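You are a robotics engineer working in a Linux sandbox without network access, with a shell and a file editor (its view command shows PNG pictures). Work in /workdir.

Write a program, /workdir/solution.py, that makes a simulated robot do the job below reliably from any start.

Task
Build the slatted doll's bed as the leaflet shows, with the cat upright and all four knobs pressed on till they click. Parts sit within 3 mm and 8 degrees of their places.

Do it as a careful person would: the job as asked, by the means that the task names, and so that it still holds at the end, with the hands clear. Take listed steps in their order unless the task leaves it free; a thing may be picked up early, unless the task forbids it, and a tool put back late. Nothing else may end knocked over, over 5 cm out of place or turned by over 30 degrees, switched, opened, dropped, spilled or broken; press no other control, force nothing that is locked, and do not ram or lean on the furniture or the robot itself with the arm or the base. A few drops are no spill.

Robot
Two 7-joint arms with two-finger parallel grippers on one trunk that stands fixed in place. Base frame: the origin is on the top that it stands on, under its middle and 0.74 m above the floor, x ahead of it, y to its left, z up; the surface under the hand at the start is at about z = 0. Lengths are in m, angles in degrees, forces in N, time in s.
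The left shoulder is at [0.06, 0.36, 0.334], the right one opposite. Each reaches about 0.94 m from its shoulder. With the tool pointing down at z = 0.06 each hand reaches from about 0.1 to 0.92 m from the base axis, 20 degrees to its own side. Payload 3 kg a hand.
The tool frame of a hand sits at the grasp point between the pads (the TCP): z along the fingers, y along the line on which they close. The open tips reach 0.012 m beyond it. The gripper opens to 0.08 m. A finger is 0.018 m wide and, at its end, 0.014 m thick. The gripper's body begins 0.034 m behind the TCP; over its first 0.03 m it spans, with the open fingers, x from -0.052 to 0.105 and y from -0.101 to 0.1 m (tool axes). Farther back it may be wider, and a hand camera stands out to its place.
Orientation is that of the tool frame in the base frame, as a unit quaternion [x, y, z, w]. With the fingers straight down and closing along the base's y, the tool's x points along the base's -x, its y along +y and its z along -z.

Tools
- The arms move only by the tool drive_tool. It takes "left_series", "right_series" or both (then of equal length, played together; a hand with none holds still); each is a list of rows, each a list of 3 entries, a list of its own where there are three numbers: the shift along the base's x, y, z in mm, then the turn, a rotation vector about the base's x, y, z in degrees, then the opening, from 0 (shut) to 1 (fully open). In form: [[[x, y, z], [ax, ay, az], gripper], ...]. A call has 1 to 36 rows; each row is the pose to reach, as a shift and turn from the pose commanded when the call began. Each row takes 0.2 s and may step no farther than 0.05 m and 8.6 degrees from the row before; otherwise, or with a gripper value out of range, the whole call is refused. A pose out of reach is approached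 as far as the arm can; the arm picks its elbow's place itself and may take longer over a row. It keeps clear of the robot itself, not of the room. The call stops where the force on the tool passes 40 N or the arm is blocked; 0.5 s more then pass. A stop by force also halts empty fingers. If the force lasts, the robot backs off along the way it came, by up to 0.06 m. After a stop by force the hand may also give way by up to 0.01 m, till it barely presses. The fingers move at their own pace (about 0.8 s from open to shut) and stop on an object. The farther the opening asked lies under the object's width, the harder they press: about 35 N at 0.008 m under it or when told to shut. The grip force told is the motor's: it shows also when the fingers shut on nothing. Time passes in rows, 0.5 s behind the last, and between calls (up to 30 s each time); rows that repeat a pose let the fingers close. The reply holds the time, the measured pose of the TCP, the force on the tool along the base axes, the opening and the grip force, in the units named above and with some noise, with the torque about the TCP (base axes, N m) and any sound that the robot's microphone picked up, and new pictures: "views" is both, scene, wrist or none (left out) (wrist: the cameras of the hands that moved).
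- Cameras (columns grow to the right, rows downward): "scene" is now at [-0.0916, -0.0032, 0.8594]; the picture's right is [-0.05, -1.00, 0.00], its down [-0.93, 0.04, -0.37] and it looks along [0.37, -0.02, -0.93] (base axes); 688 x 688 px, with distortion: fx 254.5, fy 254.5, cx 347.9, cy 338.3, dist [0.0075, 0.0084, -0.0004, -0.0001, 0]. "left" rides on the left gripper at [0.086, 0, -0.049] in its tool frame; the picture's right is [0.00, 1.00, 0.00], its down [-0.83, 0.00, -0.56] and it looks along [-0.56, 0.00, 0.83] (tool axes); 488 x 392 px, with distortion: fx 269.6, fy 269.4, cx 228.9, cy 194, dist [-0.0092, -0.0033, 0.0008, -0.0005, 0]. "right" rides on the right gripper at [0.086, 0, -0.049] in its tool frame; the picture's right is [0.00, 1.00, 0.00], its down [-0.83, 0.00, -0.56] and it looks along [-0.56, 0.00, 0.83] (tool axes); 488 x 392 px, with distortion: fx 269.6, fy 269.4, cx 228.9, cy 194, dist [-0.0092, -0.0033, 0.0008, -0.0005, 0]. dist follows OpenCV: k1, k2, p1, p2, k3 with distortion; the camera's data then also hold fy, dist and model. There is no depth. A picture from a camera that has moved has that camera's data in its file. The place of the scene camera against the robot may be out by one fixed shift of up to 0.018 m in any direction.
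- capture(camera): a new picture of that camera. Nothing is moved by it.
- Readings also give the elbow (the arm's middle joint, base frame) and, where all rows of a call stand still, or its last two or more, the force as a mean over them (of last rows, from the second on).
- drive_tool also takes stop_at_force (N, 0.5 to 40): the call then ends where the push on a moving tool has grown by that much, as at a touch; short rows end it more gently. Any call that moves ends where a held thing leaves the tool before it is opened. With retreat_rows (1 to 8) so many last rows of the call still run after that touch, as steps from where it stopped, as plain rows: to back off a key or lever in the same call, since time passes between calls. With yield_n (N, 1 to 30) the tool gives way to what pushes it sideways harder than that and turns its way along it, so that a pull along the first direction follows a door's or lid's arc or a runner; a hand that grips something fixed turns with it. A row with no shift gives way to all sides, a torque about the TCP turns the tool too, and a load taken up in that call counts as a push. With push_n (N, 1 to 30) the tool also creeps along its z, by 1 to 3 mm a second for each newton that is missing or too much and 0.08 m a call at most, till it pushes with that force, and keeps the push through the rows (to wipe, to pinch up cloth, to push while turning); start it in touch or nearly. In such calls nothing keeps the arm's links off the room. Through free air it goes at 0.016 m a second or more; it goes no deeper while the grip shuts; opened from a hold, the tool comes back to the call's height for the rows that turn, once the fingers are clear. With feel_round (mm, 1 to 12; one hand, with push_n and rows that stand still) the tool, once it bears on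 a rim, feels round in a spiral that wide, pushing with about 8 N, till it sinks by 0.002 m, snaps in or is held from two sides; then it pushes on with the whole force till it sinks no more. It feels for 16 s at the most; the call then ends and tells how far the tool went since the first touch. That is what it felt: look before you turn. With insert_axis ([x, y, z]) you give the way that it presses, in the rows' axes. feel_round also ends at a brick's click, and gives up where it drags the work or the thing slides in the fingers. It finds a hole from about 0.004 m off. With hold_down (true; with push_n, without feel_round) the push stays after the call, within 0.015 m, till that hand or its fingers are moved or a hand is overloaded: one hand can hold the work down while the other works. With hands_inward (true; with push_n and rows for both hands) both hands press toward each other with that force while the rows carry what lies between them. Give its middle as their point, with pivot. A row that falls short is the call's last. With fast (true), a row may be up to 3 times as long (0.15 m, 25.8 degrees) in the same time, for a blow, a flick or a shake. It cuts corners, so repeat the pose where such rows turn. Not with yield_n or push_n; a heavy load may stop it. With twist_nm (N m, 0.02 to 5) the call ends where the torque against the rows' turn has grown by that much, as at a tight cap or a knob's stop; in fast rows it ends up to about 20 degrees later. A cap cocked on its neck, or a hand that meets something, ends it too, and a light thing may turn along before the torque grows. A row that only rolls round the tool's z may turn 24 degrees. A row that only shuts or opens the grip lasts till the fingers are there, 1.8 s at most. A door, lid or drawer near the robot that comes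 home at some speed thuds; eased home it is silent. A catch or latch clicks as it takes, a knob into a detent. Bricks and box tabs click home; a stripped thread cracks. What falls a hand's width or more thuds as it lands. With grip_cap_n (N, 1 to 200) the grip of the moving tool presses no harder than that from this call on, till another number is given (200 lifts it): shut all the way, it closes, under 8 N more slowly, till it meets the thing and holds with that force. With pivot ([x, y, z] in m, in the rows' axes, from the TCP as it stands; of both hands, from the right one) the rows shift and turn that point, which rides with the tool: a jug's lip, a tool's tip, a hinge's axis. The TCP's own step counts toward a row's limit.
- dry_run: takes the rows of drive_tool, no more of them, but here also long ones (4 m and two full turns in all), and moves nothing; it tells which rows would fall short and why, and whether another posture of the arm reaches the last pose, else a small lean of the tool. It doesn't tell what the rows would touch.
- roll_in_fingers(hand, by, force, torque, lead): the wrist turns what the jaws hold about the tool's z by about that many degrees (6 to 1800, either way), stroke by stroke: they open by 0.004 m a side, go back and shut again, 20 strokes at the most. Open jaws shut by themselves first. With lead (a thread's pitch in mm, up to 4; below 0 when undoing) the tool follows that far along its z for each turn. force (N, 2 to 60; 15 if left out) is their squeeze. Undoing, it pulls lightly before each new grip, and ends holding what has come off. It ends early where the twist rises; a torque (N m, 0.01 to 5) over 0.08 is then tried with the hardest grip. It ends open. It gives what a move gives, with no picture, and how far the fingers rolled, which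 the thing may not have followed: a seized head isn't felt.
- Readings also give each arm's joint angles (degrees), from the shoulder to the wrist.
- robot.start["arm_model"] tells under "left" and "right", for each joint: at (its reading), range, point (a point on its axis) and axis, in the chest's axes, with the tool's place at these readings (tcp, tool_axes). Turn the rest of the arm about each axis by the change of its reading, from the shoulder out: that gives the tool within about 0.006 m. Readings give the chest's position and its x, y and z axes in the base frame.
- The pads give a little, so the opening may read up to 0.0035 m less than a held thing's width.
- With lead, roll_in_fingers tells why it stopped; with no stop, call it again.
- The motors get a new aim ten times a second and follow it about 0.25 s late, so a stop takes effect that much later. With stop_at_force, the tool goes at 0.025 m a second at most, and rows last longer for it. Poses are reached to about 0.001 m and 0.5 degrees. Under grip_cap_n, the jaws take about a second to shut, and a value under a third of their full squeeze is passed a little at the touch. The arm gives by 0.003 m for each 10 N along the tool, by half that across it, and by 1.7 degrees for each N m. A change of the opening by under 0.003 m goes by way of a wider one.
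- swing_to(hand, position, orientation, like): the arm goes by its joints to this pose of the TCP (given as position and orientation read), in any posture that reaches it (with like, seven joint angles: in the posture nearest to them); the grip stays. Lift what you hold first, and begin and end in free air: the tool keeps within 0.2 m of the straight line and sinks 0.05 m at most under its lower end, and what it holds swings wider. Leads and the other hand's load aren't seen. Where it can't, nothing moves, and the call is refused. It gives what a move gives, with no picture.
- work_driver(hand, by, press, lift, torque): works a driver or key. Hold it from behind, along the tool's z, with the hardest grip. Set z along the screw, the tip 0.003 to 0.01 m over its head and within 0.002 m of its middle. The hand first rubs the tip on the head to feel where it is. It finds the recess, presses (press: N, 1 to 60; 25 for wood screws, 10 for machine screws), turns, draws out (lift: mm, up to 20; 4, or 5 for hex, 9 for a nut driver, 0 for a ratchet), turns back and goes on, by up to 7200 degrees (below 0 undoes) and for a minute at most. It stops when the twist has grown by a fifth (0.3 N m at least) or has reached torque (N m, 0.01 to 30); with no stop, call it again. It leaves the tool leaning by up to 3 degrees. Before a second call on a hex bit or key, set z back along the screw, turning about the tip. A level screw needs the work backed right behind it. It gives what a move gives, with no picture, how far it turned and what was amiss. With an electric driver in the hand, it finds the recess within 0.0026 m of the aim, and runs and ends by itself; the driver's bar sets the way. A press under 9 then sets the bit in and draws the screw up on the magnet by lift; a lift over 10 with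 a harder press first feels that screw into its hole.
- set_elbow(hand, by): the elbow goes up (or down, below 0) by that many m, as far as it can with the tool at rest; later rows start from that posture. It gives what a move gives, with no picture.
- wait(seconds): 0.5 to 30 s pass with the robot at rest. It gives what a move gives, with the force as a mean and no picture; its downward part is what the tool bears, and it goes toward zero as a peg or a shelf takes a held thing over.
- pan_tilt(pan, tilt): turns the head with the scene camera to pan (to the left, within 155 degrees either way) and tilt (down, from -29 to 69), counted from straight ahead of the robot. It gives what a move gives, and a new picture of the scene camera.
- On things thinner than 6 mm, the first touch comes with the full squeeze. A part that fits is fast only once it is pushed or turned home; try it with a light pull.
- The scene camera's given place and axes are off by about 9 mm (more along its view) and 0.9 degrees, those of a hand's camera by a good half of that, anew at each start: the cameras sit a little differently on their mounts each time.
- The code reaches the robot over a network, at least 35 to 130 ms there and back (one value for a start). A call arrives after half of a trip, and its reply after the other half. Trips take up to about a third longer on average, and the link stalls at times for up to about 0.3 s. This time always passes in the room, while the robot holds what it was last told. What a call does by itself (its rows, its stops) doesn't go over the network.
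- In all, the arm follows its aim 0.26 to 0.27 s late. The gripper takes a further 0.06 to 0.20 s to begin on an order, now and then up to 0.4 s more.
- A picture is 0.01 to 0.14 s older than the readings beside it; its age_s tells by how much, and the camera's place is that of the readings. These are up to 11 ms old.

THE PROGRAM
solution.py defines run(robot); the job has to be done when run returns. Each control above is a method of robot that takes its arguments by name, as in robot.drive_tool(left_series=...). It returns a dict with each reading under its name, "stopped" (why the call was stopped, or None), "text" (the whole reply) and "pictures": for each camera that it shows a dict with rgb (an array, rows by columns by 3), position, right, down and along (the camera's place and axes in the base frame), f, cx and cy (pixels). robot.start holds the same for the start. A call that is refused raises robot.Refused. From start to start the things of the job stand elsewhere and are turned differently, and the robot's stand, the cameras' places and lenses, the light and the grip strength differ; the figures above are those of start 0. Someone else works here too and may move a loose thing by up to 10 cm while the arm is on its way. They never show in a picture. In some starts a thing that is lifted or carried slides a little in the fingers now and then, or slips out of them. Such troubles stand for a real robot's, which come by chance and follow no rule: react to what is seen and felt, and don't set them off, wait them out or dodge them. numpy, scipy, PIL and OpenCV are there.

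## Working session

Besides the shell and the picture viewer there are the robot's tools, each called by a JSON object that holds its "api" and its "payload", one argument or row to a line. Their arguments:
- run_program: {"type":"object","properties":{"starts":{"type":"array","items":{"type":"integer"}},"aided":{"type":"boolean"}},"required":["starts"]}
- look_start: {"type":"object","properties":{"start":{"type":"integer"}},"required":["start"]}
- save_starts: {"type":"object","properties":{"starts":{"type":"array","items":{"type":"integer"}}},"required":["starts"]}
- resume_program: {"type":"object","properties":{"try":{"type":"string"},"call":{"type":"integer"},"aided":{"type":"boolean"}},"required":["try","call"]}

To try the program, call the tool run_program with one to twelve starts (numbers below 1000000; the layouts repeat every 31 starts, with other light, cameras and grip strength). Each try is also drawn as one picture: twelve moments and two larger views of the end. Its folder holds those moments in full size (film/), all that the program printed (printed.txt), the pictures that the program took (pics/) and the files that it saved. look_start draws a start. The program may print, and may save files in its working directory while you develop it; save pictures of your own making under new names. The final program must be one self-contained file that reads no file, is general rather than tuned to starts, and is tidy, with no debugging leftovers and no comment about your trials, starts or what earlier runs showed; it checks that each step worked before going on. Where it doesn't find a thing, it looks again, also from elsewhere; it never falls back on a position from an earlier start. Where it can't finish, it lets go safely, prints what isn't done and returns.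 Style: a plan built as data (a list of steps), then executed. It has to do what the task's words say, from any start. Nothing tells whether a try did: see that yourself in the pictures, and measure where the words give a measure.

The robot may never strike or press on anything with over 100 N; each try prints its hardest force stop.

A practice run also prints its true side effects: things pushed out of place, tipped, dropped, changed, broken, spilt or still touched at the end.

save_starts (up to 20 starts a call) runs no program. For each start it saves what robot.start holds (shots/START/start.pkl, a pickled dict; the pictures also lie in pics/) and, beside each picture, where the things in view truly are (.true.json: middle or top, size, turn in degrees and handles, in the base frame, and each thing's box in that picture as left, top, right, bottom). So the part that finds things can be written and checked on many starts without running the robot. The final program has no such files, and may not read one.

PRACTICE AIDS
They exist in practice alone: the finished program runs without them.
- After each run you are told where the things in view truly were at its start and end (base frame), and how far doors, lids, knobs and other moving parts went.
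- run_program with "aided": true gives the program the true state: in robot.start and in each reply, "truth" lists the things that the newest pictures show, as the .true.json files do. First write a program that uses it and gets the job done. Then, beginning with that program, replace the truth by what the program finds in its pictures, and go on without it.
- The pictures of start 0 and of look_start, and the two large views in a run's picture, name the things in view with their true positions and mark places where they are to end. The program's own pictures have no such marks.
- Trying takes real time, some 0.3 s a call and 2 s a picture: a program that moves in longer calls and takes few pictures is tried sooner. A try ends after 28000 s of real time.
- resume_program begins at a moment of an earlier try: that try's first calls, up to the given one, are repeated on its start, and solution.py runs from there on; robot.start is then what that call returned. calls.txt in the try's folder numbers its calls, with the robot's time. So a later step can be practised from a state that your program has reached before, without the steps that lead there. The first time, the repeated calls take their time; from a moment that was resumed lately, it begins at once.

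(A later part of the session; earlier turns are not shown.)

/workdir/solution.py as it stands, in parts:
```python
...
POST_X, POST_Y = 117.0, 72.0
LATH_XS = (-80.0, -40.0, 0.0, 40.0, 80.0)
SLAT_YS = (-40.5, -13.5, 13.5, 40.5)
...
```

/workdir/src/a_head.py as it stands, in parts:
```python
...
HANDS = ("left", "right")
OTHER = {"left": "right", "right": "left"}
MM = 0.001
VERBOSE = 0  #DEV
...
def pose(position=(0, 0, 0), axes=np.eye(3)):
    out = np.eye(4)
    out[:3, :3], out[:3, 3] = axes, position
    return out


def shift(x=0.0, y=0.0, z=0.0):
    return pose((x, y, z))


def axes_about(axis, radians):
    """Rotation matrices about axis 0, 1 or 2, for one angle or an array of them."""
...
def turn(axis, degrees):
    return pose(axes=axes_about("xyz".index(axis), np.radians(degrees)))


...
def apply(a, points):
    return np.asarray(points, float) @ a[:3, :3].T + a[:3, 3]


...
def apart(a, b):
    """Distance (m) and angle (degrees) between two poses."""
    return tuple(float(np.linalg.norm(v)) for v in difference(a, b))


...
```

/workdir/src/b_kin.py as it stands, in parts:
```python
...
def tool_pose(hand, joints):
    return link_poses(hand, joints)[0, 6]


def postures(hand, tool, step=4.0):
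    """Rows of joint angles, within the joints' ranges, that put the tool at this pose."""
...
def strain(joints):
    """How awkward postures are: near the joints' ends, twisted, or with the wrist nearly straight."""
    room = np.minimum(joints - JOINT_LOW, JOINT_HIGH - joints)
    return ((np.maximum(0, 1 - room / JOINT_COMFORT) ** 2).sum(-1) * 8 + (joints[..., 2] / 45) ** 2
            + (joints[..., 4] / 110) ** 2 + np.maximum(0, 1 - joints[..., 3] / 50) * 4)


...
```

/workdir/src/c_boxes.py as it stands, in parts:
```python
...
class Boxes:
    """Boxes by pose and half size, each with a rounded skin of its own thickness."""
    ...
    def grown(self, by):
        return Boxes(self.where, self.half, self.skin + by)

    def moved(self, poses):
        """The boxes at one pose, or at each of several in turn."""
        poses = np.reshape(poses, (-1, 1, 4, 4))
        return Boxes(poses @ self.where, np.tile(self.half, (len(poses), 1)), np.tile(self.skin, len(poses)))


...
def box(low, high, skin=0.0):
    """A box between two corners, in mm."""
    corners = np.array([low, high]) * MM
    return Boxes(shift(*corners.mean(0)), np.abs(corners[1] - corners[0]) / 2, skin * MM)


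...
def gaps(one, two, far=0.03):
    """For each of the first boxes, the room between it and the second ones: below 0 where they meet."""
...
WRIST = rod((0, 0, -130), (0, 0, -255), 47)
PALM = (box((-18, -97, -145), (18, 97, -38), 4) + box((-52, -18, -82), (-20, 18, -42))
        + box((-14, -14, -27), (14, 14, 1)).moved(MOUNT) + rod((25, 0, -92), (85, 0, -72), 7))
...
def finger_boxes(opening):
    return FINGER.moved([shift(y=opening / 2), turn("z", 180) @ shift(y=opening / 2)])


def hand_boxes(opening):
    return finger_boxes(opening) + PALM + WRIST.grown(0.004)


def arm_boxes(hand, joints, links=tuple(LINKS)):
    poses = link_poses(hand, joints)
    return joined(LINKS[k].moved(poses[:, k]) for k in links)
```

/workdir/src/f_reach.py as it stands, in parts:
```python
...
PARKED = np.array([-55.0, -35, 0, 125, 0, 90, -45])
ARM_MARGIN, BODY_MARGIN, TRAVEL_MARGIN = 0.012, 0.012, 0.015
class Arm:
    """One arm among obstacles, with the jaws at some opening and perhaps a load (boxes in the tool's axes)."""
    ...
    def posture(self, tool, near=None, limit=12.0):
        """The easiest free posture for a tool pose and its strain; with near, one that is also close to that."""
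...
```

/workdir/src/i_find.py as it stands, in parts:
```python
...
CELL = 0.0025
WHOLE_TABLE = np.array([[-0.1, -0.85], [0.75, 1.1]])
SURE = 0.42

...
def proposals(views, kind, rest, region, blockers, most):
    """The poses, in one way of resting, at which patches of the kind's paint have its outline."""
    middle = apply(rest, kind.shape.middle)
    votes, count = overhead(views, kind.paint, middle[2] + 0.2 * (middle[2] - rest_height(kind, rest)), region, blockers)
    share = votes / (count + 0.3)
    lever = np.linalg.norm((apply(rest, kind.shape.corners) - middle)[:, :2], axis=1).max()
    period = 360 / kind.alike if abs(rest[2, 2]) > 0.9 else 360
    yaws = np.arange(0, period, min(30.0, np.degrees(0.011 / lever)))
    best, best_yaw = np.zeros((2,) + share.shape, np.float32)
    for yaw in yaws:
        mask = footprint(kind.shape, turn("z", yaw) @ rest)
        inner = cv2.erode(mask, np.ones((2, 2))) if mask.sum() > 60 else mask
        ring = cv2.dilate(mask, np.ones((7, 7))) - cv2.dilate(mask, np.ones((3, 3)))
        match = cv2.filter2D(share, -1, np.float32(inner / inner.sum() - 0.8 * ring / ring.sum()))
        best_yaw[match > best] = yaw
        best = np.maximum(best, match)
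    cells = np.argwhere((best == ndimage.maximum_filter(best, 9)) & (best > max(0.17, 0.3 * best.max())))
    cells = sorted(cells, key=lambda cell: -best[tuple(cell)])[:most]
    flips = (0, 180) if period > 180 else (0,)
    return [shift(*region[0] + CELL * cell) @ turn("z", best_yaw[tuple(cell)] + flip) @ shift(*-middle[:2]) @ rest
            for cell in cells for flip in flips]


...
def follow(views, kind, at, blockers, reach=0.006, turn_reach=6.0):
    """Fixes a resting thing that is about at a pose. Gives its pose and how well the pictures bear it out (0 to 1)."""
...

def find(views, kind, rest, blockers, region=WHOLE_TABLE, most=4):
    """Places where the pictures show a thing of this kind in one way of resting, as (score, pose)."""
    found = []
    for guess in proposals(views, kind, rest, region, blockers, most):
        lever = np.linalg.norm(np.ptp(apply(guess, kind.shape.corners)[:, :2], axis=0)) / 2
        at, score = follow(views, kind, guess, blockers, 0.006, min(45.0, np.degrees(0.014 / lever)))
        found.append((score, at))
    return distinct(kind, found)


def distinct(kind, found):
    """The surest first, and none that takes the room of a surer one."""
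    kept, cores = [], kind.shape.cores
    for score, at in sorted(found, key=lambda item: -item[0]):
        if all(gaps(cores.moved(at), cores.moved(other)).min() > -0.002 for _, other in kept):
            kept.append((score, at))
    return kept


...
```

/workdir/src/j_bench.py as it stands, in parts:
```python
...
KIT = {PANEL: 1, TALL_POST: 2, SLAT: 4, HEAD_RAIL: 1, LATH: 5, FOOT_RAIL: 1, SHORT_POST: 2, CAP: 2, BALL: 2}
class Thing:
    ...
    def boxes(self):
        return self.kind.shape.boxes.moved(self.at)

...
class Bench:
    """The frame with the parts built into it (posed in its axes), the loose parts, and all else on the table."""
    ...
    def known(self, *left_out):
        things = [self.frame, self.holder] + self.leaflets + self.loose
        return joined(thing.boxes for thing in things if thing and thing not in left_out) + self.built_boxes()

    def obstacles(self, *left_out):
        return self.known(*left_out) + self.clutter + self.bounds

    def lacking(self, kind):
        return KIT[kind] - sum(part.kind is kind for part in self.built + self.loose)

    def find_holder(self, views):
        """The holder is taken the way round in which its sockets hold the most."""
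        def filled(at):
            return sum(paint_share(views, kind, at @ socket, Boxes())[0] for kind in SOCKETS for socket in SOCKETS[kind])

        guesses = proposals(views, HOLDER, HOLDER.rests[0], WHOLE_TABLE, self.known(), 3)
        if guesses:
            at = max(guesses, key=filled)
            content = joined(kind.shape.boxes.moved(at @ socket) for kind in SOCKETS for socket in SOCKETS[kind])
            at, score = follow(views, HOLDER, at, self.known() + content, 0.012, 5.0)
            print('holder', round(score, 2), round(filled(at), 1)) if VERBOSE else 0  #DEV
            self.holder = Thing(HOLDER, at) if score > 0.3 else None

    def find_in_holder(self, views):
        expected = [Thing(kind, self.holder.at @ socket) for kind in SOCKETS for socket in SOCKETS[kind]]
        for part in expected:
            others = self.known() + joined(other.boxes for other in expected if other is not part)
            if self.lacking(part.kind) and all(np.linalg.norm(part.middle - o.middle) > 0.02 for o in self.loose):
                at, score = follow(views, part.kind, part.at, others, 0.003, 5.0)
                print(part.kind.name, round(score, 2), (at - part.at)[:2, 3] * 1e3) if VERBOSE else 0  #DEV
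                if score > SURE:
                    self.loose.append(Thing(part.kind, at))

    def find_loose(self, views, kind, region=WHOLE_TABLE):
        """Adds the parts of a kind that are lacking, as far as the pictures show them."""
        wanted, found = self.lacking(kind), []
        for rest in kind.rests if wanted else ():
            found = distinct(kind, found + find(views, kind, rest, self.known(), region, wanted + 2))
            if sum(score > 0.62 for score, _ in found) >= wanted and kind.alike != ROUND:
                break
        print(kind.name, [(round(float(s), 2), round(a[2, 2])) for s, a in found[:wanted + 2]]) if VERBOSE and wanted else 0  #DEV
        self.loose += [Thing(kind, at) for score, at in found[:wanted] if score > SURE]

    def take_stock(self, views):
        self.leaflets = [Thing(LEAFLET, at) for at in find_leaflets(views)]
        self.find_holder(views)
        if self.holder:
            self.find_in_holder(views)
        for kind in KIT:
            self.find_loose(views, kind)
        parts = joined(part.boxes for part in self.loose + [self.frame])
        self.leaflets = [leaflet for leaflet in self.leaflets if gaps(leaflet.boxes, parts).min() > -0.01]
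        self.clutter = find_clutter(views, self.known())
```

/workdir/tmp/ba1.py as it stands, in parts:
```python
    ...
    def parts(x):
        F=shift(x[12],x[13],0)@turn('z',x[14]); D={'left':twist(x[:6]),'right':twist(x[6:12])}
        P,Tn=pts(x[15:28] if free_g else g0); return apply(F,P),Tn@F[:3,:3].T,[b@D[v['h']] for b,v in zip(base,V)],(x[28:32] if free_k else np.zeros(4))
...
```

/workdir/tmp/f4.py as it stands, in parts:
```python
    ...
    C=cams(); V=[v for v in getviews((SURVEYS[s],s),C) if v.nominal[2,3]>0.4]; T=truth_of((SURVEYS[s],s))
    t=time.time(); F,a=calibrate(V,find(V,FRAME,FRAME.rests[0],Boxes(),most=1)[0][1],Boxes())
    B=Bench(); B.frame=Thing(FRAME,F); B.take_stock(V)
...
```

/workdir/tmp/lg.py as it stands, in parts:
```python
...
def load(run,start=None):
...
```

```bash
cd /workdir && python - <<'E'
p='src/i_find.py'; s=open(p).read()
s=s.replace("share = votes / (count + 0.3)","share = votes / (count + 0.6)").replace("max(0.17, 0.3 * best.max())","max(0.15, 0.25 * best.max())")
s=s.replace("SURE = 0.42","LIKELY, SURE = 0.42, 0.62")
a=s.index('def find(views'); b=s.index('def distinct')
s=s[:a]+'''def find(views, kind, blockers, region=WHOLE_TABLE, wanted=1, rests=None):
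    """The likeliest poses of so many things of a kind, as (score, pose)."""
    found = []
    for rest in kind.rests if rests is None else rests:
        for guesses in proposals(views, kind, rest, region, blockers, wanted + 4):
            for guess in guesses:
                lever = np.linalg.norm(np.ptp(apply(guess, kind.shape.corners)[:, :2], axis=0)) / 2
                at, score = follow(views, kind, guess, blockers, 0.006, min(45.0, np.degrees(0.014 / lever)))
                found = distinct(kind, found + [(score, at)])
            if sum(score > SURE for score, _ in found) >= wanted:
                return found[:wanted]
    return [(score, at) for score, at in found[:wanted] if score > LIKELY]


'''+s[b:]
s=s.replace('''    return [shift(*region[0] + CELL * cell) @ turn("z", best_yaw[tuple(cell)] + flip) @ shift(*-middle[:2]) @ rest
            for cell in cells for flip in flips]''','''    return [[shift(*region[0] + CELL * cell) @ turn("z", best_yaw[tuple(cell)] + flip) @ shift(*-middle[:2]) @ rest
             for flip in flips] for cell in cells]''')
s=s.replace('''at which patches of the kind's paint have its outline."""''','''at which patches of the kind's paint have its outline: a list for each."""''')
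open(p,'w').write(s)
p='src/j_bench.py'; s=open(p).read()
a=s.index('        wanted, found = self.lacking'); b=s.index('    def take_stock')
s=s[:a]+'''        if self.lacking(kind):
            found = find(views, kind, self.known(), region, self.lacking(kind))
            print(kind.name, [(round(float(s), 2), round(a[2, 2])) for s, a in found]) if VERBOSE else 0  #DEV
            self.loose += [Thing(kind, at) for _, at in found]

'''+s[b:]
s=s.replace("guesses = proposals(views, HOLDER, HOLDER.rests[0], WHOLE_TABLE, self.known(), 3)","guesses = sum(proposals(views, HOLDER, HOLDER.rests[0], WHOLE_TABLE, self.known(), 3), [])").replace("if score > SURE:","if score > LIKELY:")
open(p,'w').write(s)
p='tmp/f4.py'; s=open(p).read()
s=s.replace("find(V,FRAME,FRAME.rests[0],Boxes(),most=1)[0][1]","find(V,FRAME,Boxes())[0][1]")
open(p,'w').write(s)
E
cat > src/k_grasp.py <<'E'


# ---------------------------------------------------------------- choosing grips

HOLDS = {LATH: ((0, 0), (0, 2)), SLAT: ((0, 0), (0, 1)), PANEL: ((0, 0), (0, 2)), TALL_POST: ((1, 0),),
         SHORT_POST: ((1, 0),), HEAD_RAIL: ((0, 0), (0, 2)), FOOT_RAIL: ((0, 0), (0, 2)), BALL: ((1, 0),), CAP: ((0, 0),)}
ROUND_CONTACT = {BALL: box((-13, -2, 19), (13, 2, 23)), CAP: box((-12, -2, 0), (12, 2, 14.2))}
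PAD = np.array([(x, 0, z) for x in np.arange(-8.5, 9) for z in np.arange(-4.5, 12)]) * MM
PAD_MIDDLE = PAD.mean(0)
STEEPEST_LEAN = 66.0
FINGER_GAPS = (0.008, 0.005, 0.0022)


class Grips:
    """Ways to hold a part: the tool's poses in its axes, the widths between the pads, and how poor each hold is."""

    def __init__(self, tools, widths, costs):
        self.tools, self.widths, self.costs = np.reshape(tools, (-1, 4, 4)), np.atleast_1d(widths), np.atleast_1d(costs)

    def __getitem__(self, index):
        return Grips(self.tools[index], self.widths[index], self.costs[index])


def face_grips(kind, piece, axis):
    """The grips that close on one piece of a part along one of its axes."""
    contact = ROUND_CONTACT.get(kind, kind.shape.boxes[piece])
    middle, half, plane = contact.where[0, :3, 3], contact.half[0], [k for k in range(3) if k != axis]
    lines = []
    for k in range(3):
        step = np.clip(half[k] / 6, 0.0015, 0.008)
        count = int((half[k] + 0.006) / step) if k in plane else 0
        lines.append(np.arange(-count, count + 1) * step)
    spots = np.stack(np.meshgrid(*lines), -1).reshape(-1, 3)
    closing, first = np.eye(3)[axis], -np.eye(3)[plane[1]]
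    tools, overlaps, offsets = [], [], []
    for spin in axes_about(axis, np.radians(np.arange(0, 360, 15))):
        axes = spin @ np.array([np.cross(closing, first), closing, first]).T
        pad = (PAD - PAD_MIDDLE) @ axes.T
        touch = np.clip((half[plane] - np.abs(spots[:, None, plane] + pad[:, plane])) / MM + 0.5, 0, 1).prod(2)
        tools += [pose(middle + spot - axes @ PAD_MIDDLE, axes) for spot in spots]
        overlaps.append(touch.sum(1))
        offsets.append(np.linalg.norm(touch @ pad, axis=1) / np.maximum(touch.sum(1), 1))
    tools, overlap, offset = np.array(tools), np.concatenate(overlaps), np.concatenate(offsets)
    share = overlap / overlap.max()
    keep = share > 0.42
    keep[keep] = gaps(PALM.moved(tools[keep]), kind.shape.boxes, 0.004).reshape(-1, len(PALM)).min(1) > 0.002
    aside = np.linalg.norm((tools[:, :3, 3] + tools[:, :3, :3] @ PAD_MIDDLE)[:, :2], axis=1)
    costs = 5 * (1 - share) ** 2 + (offset / 0.008) ** 2 + aside / 0.01 + 2.0 * (axis != 0)
    return Grips(tools[keep], np.full(keep.sum(), 2 * half[axis]), costs[keep])


@functools.cache
def grips_of(kind):
    faces = [face_grips(kind, piece, axis) for piece, axis in HOLDS[kind]]
    return Grips(*(np.concatenate([getattr(face, name) for face in faces]) for name in ("tools", "widths", "costs")))


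class Stance:
    """How an arm meets a part at a pose: the grip, the opening of the jaws, and its postures there and above."""

    def __init__(self, hand, at, grip, width, opening, column, rise, cost):
        self.hand, self.at, self.grip, self.width, self.opening = hand, at, grip, width, opening
        self.column, self.rise, self.cost = column, rise, cost


class Site:
    """A pose at which one arm is to take up or set down a part, and what each grip costs there.

    The costs start as low guesses, one for each grip and each turn that leaves the part alike; they are made
    exact only for those that come into question.
    """

    def __init__(self, arm, kind, at, grips, least_rise, banned=()):
        self.arm, self.kind, self.grips, self.least_rise = arm, kind, grips, least_rise
        self.turns = np.array([at @ turn("z", 360 * k / kind.alike) for k in range(kind.alike)])
        self.tools = self.turns @ grips.tools[:, None]
        self.top = apply(at, kind.shape.corners)[:, 2].max()
        self.costs = np.full(self.tools.shape[:2], np.inf)
        self.openings, self.stances = np.zeros(self.costs.shape), {}
        lean = np.degrees(np.arccos(np.clip(-self.tools[..., 2, 2], -1, 1)))
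        lowest = self.tools[..., 2, 3] + np.minimum(self.tools[..., 2, :3] @ [0.009, 0, 0.012],
                                                    self.tools[..., 2, :3] @ [-0.009, 0, 0.012])
        usable = (lean < STEEPEST_LEAN) & (np.abs(self.tools[..., 2, 1]) < 0.16) & (lowest > 0.0012)
        self.family = np.full(self.costs.shape, -1)
        keys = np.concatenate([self.tools[usable][:, :3, 1:3].reshape(-1, 6) * 20, self.tools[usable][:, :3, 3] / 0.06
                               - apply(at, kind.shape.middle) / 0.06], 1)
        self.family[usable] = np.unique(keys.round().astype(int), axis=0, return_inverse=True)[1].ravel()
        for k in range(self.family.max() + 1):
            members = self.family == k
            tool = self.tools[members][(grips.costs[:, None] + 0 * lean)[members].argmin()]
            if not any(distance < 0.05 and angle < 8 for distance, angle in (apart(tool, other) for other in banned)):
                strains = strain(postures(arm.hand, tool, 6.0))
                self.costs[members] = strains.min(initial=np.inf) + (lean[members] / 25) ** 2

    def rises(self, tools):
        return np.maximum(self.least_rise, self.top + 0.03 - tools[..., 2, 3])

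    def check_room(self, cells):
        """Finds the widest opening that is free on the way down, for several grips at once."""
        tools, widths = self.tools[cells], self.grips.widths[cells[0]]
        sweep = np.repeat(tools[:, None], 4, 1)
        sweep[..., 2, 3] += self.rises(tools)[:, None] * [0, 0.2, 0.55, 1]
        around = self.arm.things[self.arm.things.where[:, 2, 3] > -0.1]

        def room(boxes, others, poses=sweep):
            return gaps(boxes.moved(poses), others, 0.013).reshape(len(poses), -1).min(1)

        free = np.minimum(room(PALM + WRIST.grown(0.005), self.arm.things) - 0.002,
                          room(PALM + WRIST, self.arm.body) - BODY_MARGIN + 0.004)
        best = np.full(len(tools), -1.0)
        for gap, width in itertools.product(FINGER_GAPS, np.unique(widths)):
            some = (widths == width) & (free > 0) & (best < min(gap, 0.004)) & (width + 2 * gap <= 0.08)
            if some.any():
                fingers = finger_boxes(width + 2 * gap)
                least = np.minimum(np.minimum(room(fingers, around + self.arm.body, sweep[some]), gap), free[some])
                better = np.nonzero(some)[0][least > best[some]]
                self.openings[cells[0][better], cells[1][better]] = width + 2 * gap
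                best[some] = np.maximum(best[some], least)
        self.costs[cells] += np.where(best > 0.0003, 3 * np.maximum(0, 1 - best / 0.004) ** 2, np.inf)

    def check_arm(self, cell):
        """Finds the arm's postures for one grip; where it has none, grips that are much the same go as well."""
        tool, rise = self.tools[cell], float(self.rises(self.tools[cell]))
        joints = self.arm.posture(tool)[0]
        column = None if joints is None else self.arm.column(tool, joints, (0, 0, rise))
        if column is None:
            self.costs[self.family == self.family[cell]] = np.inf
        else:
            self.stances[cell] = Stance(self.arm.hand, self.turns[cell[1]], self.grips.tools[cell[0]],
                                        self.grips.widths[cell[0]], self.openings[cell], column, rise, self.costs[cell])


def best_stances(sites, limit=30.0, extra=0.0):
    """The cost of the best grip that serves at all these sites, and its stance at each; or no stances."""
    grips = sites[0].grips
    while True:
        totals = grips.costs + extra + sum(site.costs.min(1) for site in sites)
        order = np.argsort(totals)[:min(40, (totals < limit).sum())]
        if not len(order):
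            return np.inf, None
        cells = [(int(order[0]), int(site.costs[order[0]].argmin())) for site in sites]
        rough = next((site for site, cell in zip(sites, cells) if not site.openings[cell]), None)
        unsure = next(((site, cell) for site, cell in zip(sites, cells) if cell not in site.stances), None)
        if rough:
            turns = rough.costs[order].argmin(1)
            new = rough.openings[order, turns] == 0
            rough.check_room((order[new], turns[new]))
        elif unsure:
            unsure[0].check_arm(unsure[1])
        else:
            return float(totals[order[0]]), [site.stances[cell] for site, cell in zip(sites, cells)]
E
cat > src/z_plan.py <<'E'


# ---------------------------------------------------------------- the plan

class Step:
    """One part to be built in: its seat in the frame's axes (mm), and how far above the seat it first can touch."""

    def __init__(self, kind, x, y, z, depth):
        self.kind, self.seat, self.depth = kind, shift(x * MM, y * MM, z * MM), depth * MM

    def __str__(self):
        return "{} at ({:.0f}, {:.0f})".format(self.kind.name, *self.seat[:2, 3] / MM)


PLAN = ([Step(LATH, x, 0, 44, 6) for x in LATH_XS]
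        + [Step(TALL_POST, -POST_X, y, 35, 15) for y in (-POST_Y, POST_Y)]
        + [Step(SLAT, -POST_X, y, 34, 16) for y in SLAT_YS]
        + [Step(HEAD_RAIL, -POST_X, 0, 135, 26)]
        + [Step(SHORT_POST, POST_X, y, 35, 15) for y in (-POST_Y, POST_Y)]
        + [Step(PANEL, POST_X, 0, 34, 16), Step(FOOT_RAIL, POST_X, 0, 95, 26)]
        + [Step(BALL, -POST_X, y, 151.2, 10) for y in (-POST_Y, POST_Y)]
        + [Step(CAP, POST_X, y, 111.2, 10) for y in (-POST_Y, POST_Y)])
E
cat > tmp/g1.py <<'E'
import sys,glob,pickle,time
exec(''.join(open(f).read() for f in sorted(glob.glob('/workdir/src/[a-z]_*.py'))))
np.set_printoptions(precision=1,suppress=True,linewidth=170)
K={k.name:k for k in KIT}
def bench(s):
    d=pickle.load(open(f'/workdir/tmp/stock/{s}.pkl','rb')); B=Bench(); B.frame=Thing(FRAME,d['frame']); B.holder=Thing(HOLDER,d['holder'])
    B.leaflets=[Thing(LEAFLET,a) for a in d['leaflets']]; B.loose=[Thing(K[n],a) for n,a in d['loose']]; B.clutter=Boxes(*d['clutter']); return B
def parked(h): return arm_boxes(h,PARKED)+hand_boxes(.08).moved(tool_pose(h,PARKED))
def lean(st): return round(np.degrees(np.arccos(np.clip(-(st.at@st.grip)[2,2],-1,1))))
if __name__=='__main__':
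  V=int(sys.argv[1])
  t=time.time(); print({k.name:len(grips_of(k).costs) for k in KIT},round(time.time()-t,1)) if V else 0
  for s in map(int,sys.argv[2:]):
    B=bench(s); t=time.time(); bad=[]; line=''
    for step in PLAN:
        best=(np.inf,None,None); parts=[p for p in B.loose if p.kind is step.kind]; can={}
        for h in HANDS:
            G=grips_of(step.kind)
            place=Site(Arm(h,B.obstacles(),parked(OTHER[h])),step.kind,B.frame.at@step.seat,G,step.depth+0.012)
            can[h[0]+'seat']=best_stances([place])[0]<np.inf
            for p in parts:
                pick=Site(Arm(h,B.obstacles(p),parked(OTHER[h])),step.kind,p.at,G,0.04)
                c,st=best_stances([pick,place],min(30,best[0]))
                if c<best[0]: best=(c,st,p)
                if best[1] is None: can[h[0]+'pick']=can.get(h[0]+'pick',False) or best_stances([pick])[0]<np.inf
        c,st,p=best
        if st is None: bad.append((str(step),[k for k in can if can[k]],parts and parts[0].at[:2,3].round(2).tolist())); p=parts[0] if parts else None; line+=' X'
        else:
            line+=' %s%.0f'%(st[0].hand[0],c)+('/%d,%d'%(lean(st[0]),lean(st[1])) if lean(st[0])+lean(st[1]) else '')
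            if V: print(step,st[0].hand,round(c,1),'tcp',st[0].grip[:3,3]*1e3,'lean',lean(st[0]),lean(st[1]),'open',[round((x.opening-x.width)*500,1) for x in st],'cost',[round(float(x.cost),1) for x in st],round(time.time()-t,1))
        if p: B.loose.remove(p)
        B.built.append(Thing(step.kind,step.seat))
    print(s,line,'t',round(time.time()-t),bad,flush=True)
E
cd tmp; python f4.py 0 13 & python g1.py 1 0; wait
```

```text
{'panel': 3650, 'tall post': 2055, 'slat': 4708, 'head rail': 6442, 'lath': 5940, 'foot rail': 6442, 'short post': 2530, 'flat knob': 3304, 'ball knob': 2728} 1.3
lath at (-80, 0) right 5.6 tcp [ 0.   8.  18.5] lean 0 0 open [np.float64(8.0), np.float64(2.2)] cost [0.5, 2.2] 1.5
lath at (-40, 0) left 3.6 tcp [ 0. -0. 17.] lean 0 0 open [np.float64(8.0), np.float64(2.2)] cost [0.0, 2.3] 2.7
lath at (0, 0) left 4.7 tcp [ 0.  8. 17.] lean 0 0 open [np.float64(8.0), np.float64(2.2)] cost [0.6, 1.9] 3.7
lath at (40, 0) left 6.8 tcp [ 0.   8.  18.5] lean 0 0 open [np.float64(2.2), np.float64(2.2)] cost [2.5, 1.4] 4.7
lath at (80, 0) left 10.9 tcp [  0.  -64.   18.5] lean 0 0 open [np.float64(8.0), np.float64(2.2)] cost [0.1, 2.3] 5.7
tall post at (-117, -72) right 0.8 tcp [ 0.   0.9 96.3] lean 15 15 open [np.float64(8.0), np.float64(8.0)] cost [0.4, 0.4] 5.9
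tall post at (-117, 72) left 1.4 tcp [ 0.  -0.9 96.3] lean 15 15 open [np.float64(8.0), np.float64(8.0)] cost [0.6, 0.8] 6.0
slat at (-117, -40) right 0.0 tcp [ 0.  -0.  97.5] lean 0 0 open [np.float64(8.0), np.float64(8.0)] cost [0.0, 0.0] 6.5
slat at (-117, -14) right 0.0 tcp [ 0.  -0.  81.5] lean 0 0 open [np.float64(8.0), np.float64(8.0)] cost [0.0, 0.0] 6.8
slat at (-117, 14) right 0.4 tcp [  0.    1.7 105.5] lean 0 0 open [np.float64(8.0), np.float64(8.0)] cost [0.1, 0.0] 7.0
slat at (-117, 40) left 3.5 tcp [  0.   -0.9 105.4] lean 15 15 open [np.float64(8.0), np.float64(8.0)] cost [2.0, 1.4] 7.2
head rail at (-117, 0) right 0.2 tcp [ 0.  -0.  14.6] lean 0 0 open [np.float64(8.0), np.float64(8.0)] cost [0.0, 0.0] 7.3
short post at (117, -72) left 0.8 tcp [ 0.  -0.9 55.9] lean 15 15 open [np.float64(8.0), np.float64(8.0)] cost [0.4, 0.4] 7.5
short post at (117, 72) right 0.8 tcp [ 0.   0.9 55.9] lean 15 15 open [np.float64(8.0), np.float64(8.0)] cost [0.4, 0.4] 7.7
panel at (117, 0) right 1.5 tcp [ 0.  -0.9 60. ] lean 15 15 open [np.float64(8.0), np.float64(8.0)] cost [0.8, 0.7] 7.9
foot rail at (117, 0) left 2.0 tcp [ 0.   0.9 16. ] lean 15 15 open [np.float64(8.0), np.float64(8.0)] cost [1.2, 0.4] 8.1
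ball knob at (-117, -72) right 0.0 tcp [ 0.  -0.  24.5] lean 0 0 open [np.float64(8.0), np.float64(8.0)] cost [0.0, 0.0] 10.6
ball knob at (-117, 72) right 0.0 tcp [ 0.  -0.  24.5] lean 0 0 open [np.float64(8.0), np.float64(8.0)] cost [0.0, 0.0] 11.3
flat knob at (117, -72) left 0.6 tcp [ 0.  -0.  15.1] lean 0 0 open [np.float64(8.0), np.float64(8.0)] cost [0.0, 0.3] 12.7
flat knob at (117, 72) left 0.2 tcp [ 0.  -0.  13.6] lean 0 0 open [np.float64(8.0), np.float64(8.0)] cost [0.0, 0.0] 13.7
0  r6 l4 l5 l7 l11 r1/15,15 l1/15,15 r0 r0 r0 l4/15,15 r0 l1/15,15 r1/15,15 r1/15,15 l2/15,15 r0 r0 l1 l0 t 14 []Traceback (most recent call last):
  File "/workdir/tmp/f4.py", line 15, in <module>
    t=time.time(); F,a=calibrate(V,find(V,FRAME,Boxes())[0][1],Boxes())
                                   ~~~~~~~~~~~~~~~~~~~~~^^^
IndexError: list index out of range
```

```bash
cd /workdir && python - <<'E'
p='src/i_find.py'; s=open(p).read()
s=s.replace("def find(views, kind, blockers, region=WHOLE_TABLE, wanted=1, rests=None):","def find(views, kind, blockers, region=WHOLE_TABLE, wanted=1, least=LIKELY):").replace("for rest in kind.rests if rests is None else rests:","for rest in kind.rests:").replace("in found[:wanted] if score > LIKELY]","in found[:wanted] if score > least]")
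open(p,'w').write(s)
p='tmp/f4.py'; s=open(p).read()
s=s.replace("find(V,FRAME,Boxes())[0][1]","find(V,FRAME,Boxes(),least=.2)[0][1]")
open(p,'w').write(s)
E
cd tmp; python f4.py 0 13; (python g1.py 0 1 2 3 4 5 6 7 > f6a.txt & python g1.py 0 8 9 10 11 12 13 16 > f6b.txt; wait); cat f6a.txt f6b.txt
```

```text
13 cal 0.98 lack {} maxerr [0.9 1.2] low [] leaf 2
1  r4 l3 l4 l8/15,15 X r0 r0 r0 r0 r0 r6/30,30 r6/15,15 l1/15,15 l3/15,15 r1 l0 r0 l1/15,15 l0 l0 t 15 [('lath at (80, 0)', ['lseat', 'rseat'], [0.18, -0.03])]
2  l7 l3 l5 l6 r9 r0 r0 r0 r0 r0 r1 r1 r2/15,15 X r1/15,15 r2/15,15 r0 l0 l1/15,15 l2 t 14 [('short post at (117, 72)', ['lseat', 'rseat'], [0.17, 0.32])]
3  r4 r5 r6 l5/15,15 r9 l8/45,45 l1/15,15 r0 l4/30,30 l4/15,15 l4/15,15 r0 l1/15,15 l9/45,45 l2 r0 r0 l1/15,15 l1 r2 t 17 []
4  l4 l3 l6 l6/15,15 r11 r0 r0 r0 r0 r0 r1/15,15 l0 l0 r1 r3/15,15 l1/15,15 l1/15,15 r0 l0 l0 t 11 []
5  l4 l3 r5 l6 r11 r1/15,15 l0 r1/15,15 r0 r0 r0 l1/15,15 l0 r8/30,60 l2/15,15 l4/15,15 r1 l0 l0 l0 t 9 []
6  l4 l4 r7/15,15 r7 r11 r0 r0 r0 l1/15,15 r0 l2 l1/15,15 l0 r1/15,15 l2 r5/15,15 r0 l1/15,15 l1 l1/15,15 t 12 []
7  r8 r7 l3 l3 l7 l2/15,15 r1/15,15 X r4/30,30 r1/15,15 r0 r2 r0 r0 r0 r0 l0 r0 r0 r2/15,15 t 12 [('slat at (-117, -40)', ['lpick', 'rpick'], [0.35, 0.42])]
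8  r5 r5 r7 r7 r7 r3/30,30 l1/15,15 r0 l5/30,30 l4/30,30 l7/15,15 r0 r0 X l2/15,15 r5/15,15 r0 l1/15,15 r0 l1/15,15 t 17 [('short post at (117, 72)', ['lseat', 'rseat'], [0.14, 0.48])]
9  r4 l3 l3 l6 X r0 r1/15,15 r0 r1/15,15 l7/30,30 X r0 l1/15,15 l2/15,15 r7/15,15 l8/15,15 r0 r0 l0 l1/15,15 t 16 [('lath at (80, 0)', ['lseat', 'lpick', 'rseat', 'rpick'], [0.13, -0.23]), ('slat at (-117, 40)', ['lseat', 'lpick', 'rseat', 'rpick'], [0.26, 0.24])]
10  r5 r5 r5 l4 r7 r4/30,30 l1/15,15 r0 l3/30,30 l4/15,15 l5/15,15 r0 l0 l3/15,15 l3/15,15 l6/15,15 r0 l1/15,15 r1/15,15 r2/15,15 t 21 []
11  r6 l5/15,15 l3 l3 X r1/15,15 r3/30,30 r0 r0 l7/30,30 l8/30,30 r1/15,15 r1/15,15 l1/15,15 r5/15,15 l0 r1/15,15 l3/30,30 l0 r0 t 11 [('lath at (80, 0)', ['lseat', 'rseat'], [0.47, -0.03])]
12  l9 l7/15,15 l9/15,15 l11 l12 l2/15,15 l0 l2/15,15 l1/15,15 l1/15,15 l1 l2/15,15 l13/45,45 l6/15,15 l6 l7 l1/15,15 l1/15,15 X l3/15,15 t 13 [('flat knob at (117, -72)', ['lseat', 'lpick', 'rseat'], [0.41, 0.66])]
13  l4 l3 r5 r7/15,15 l9 r1/15,15 l1/15,15 l1 l1/15,15 l2/15,15 l4/30,30 r4/15,15 r0 r1/15,15 r0 r0 l0 l0 r0 r0 t 9 []
16  r7 r8 l3 l3 r9 l4/30,30 r0 l8/30,30 r9/45,45 r1/15,15 r0 r3 r0 r0 r0 X l0 r1/15,15 l0 l1 t 12 [('foot rail at (117, 0)', ['lseat', 'rseat'], [0.4, -0.12])]
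```

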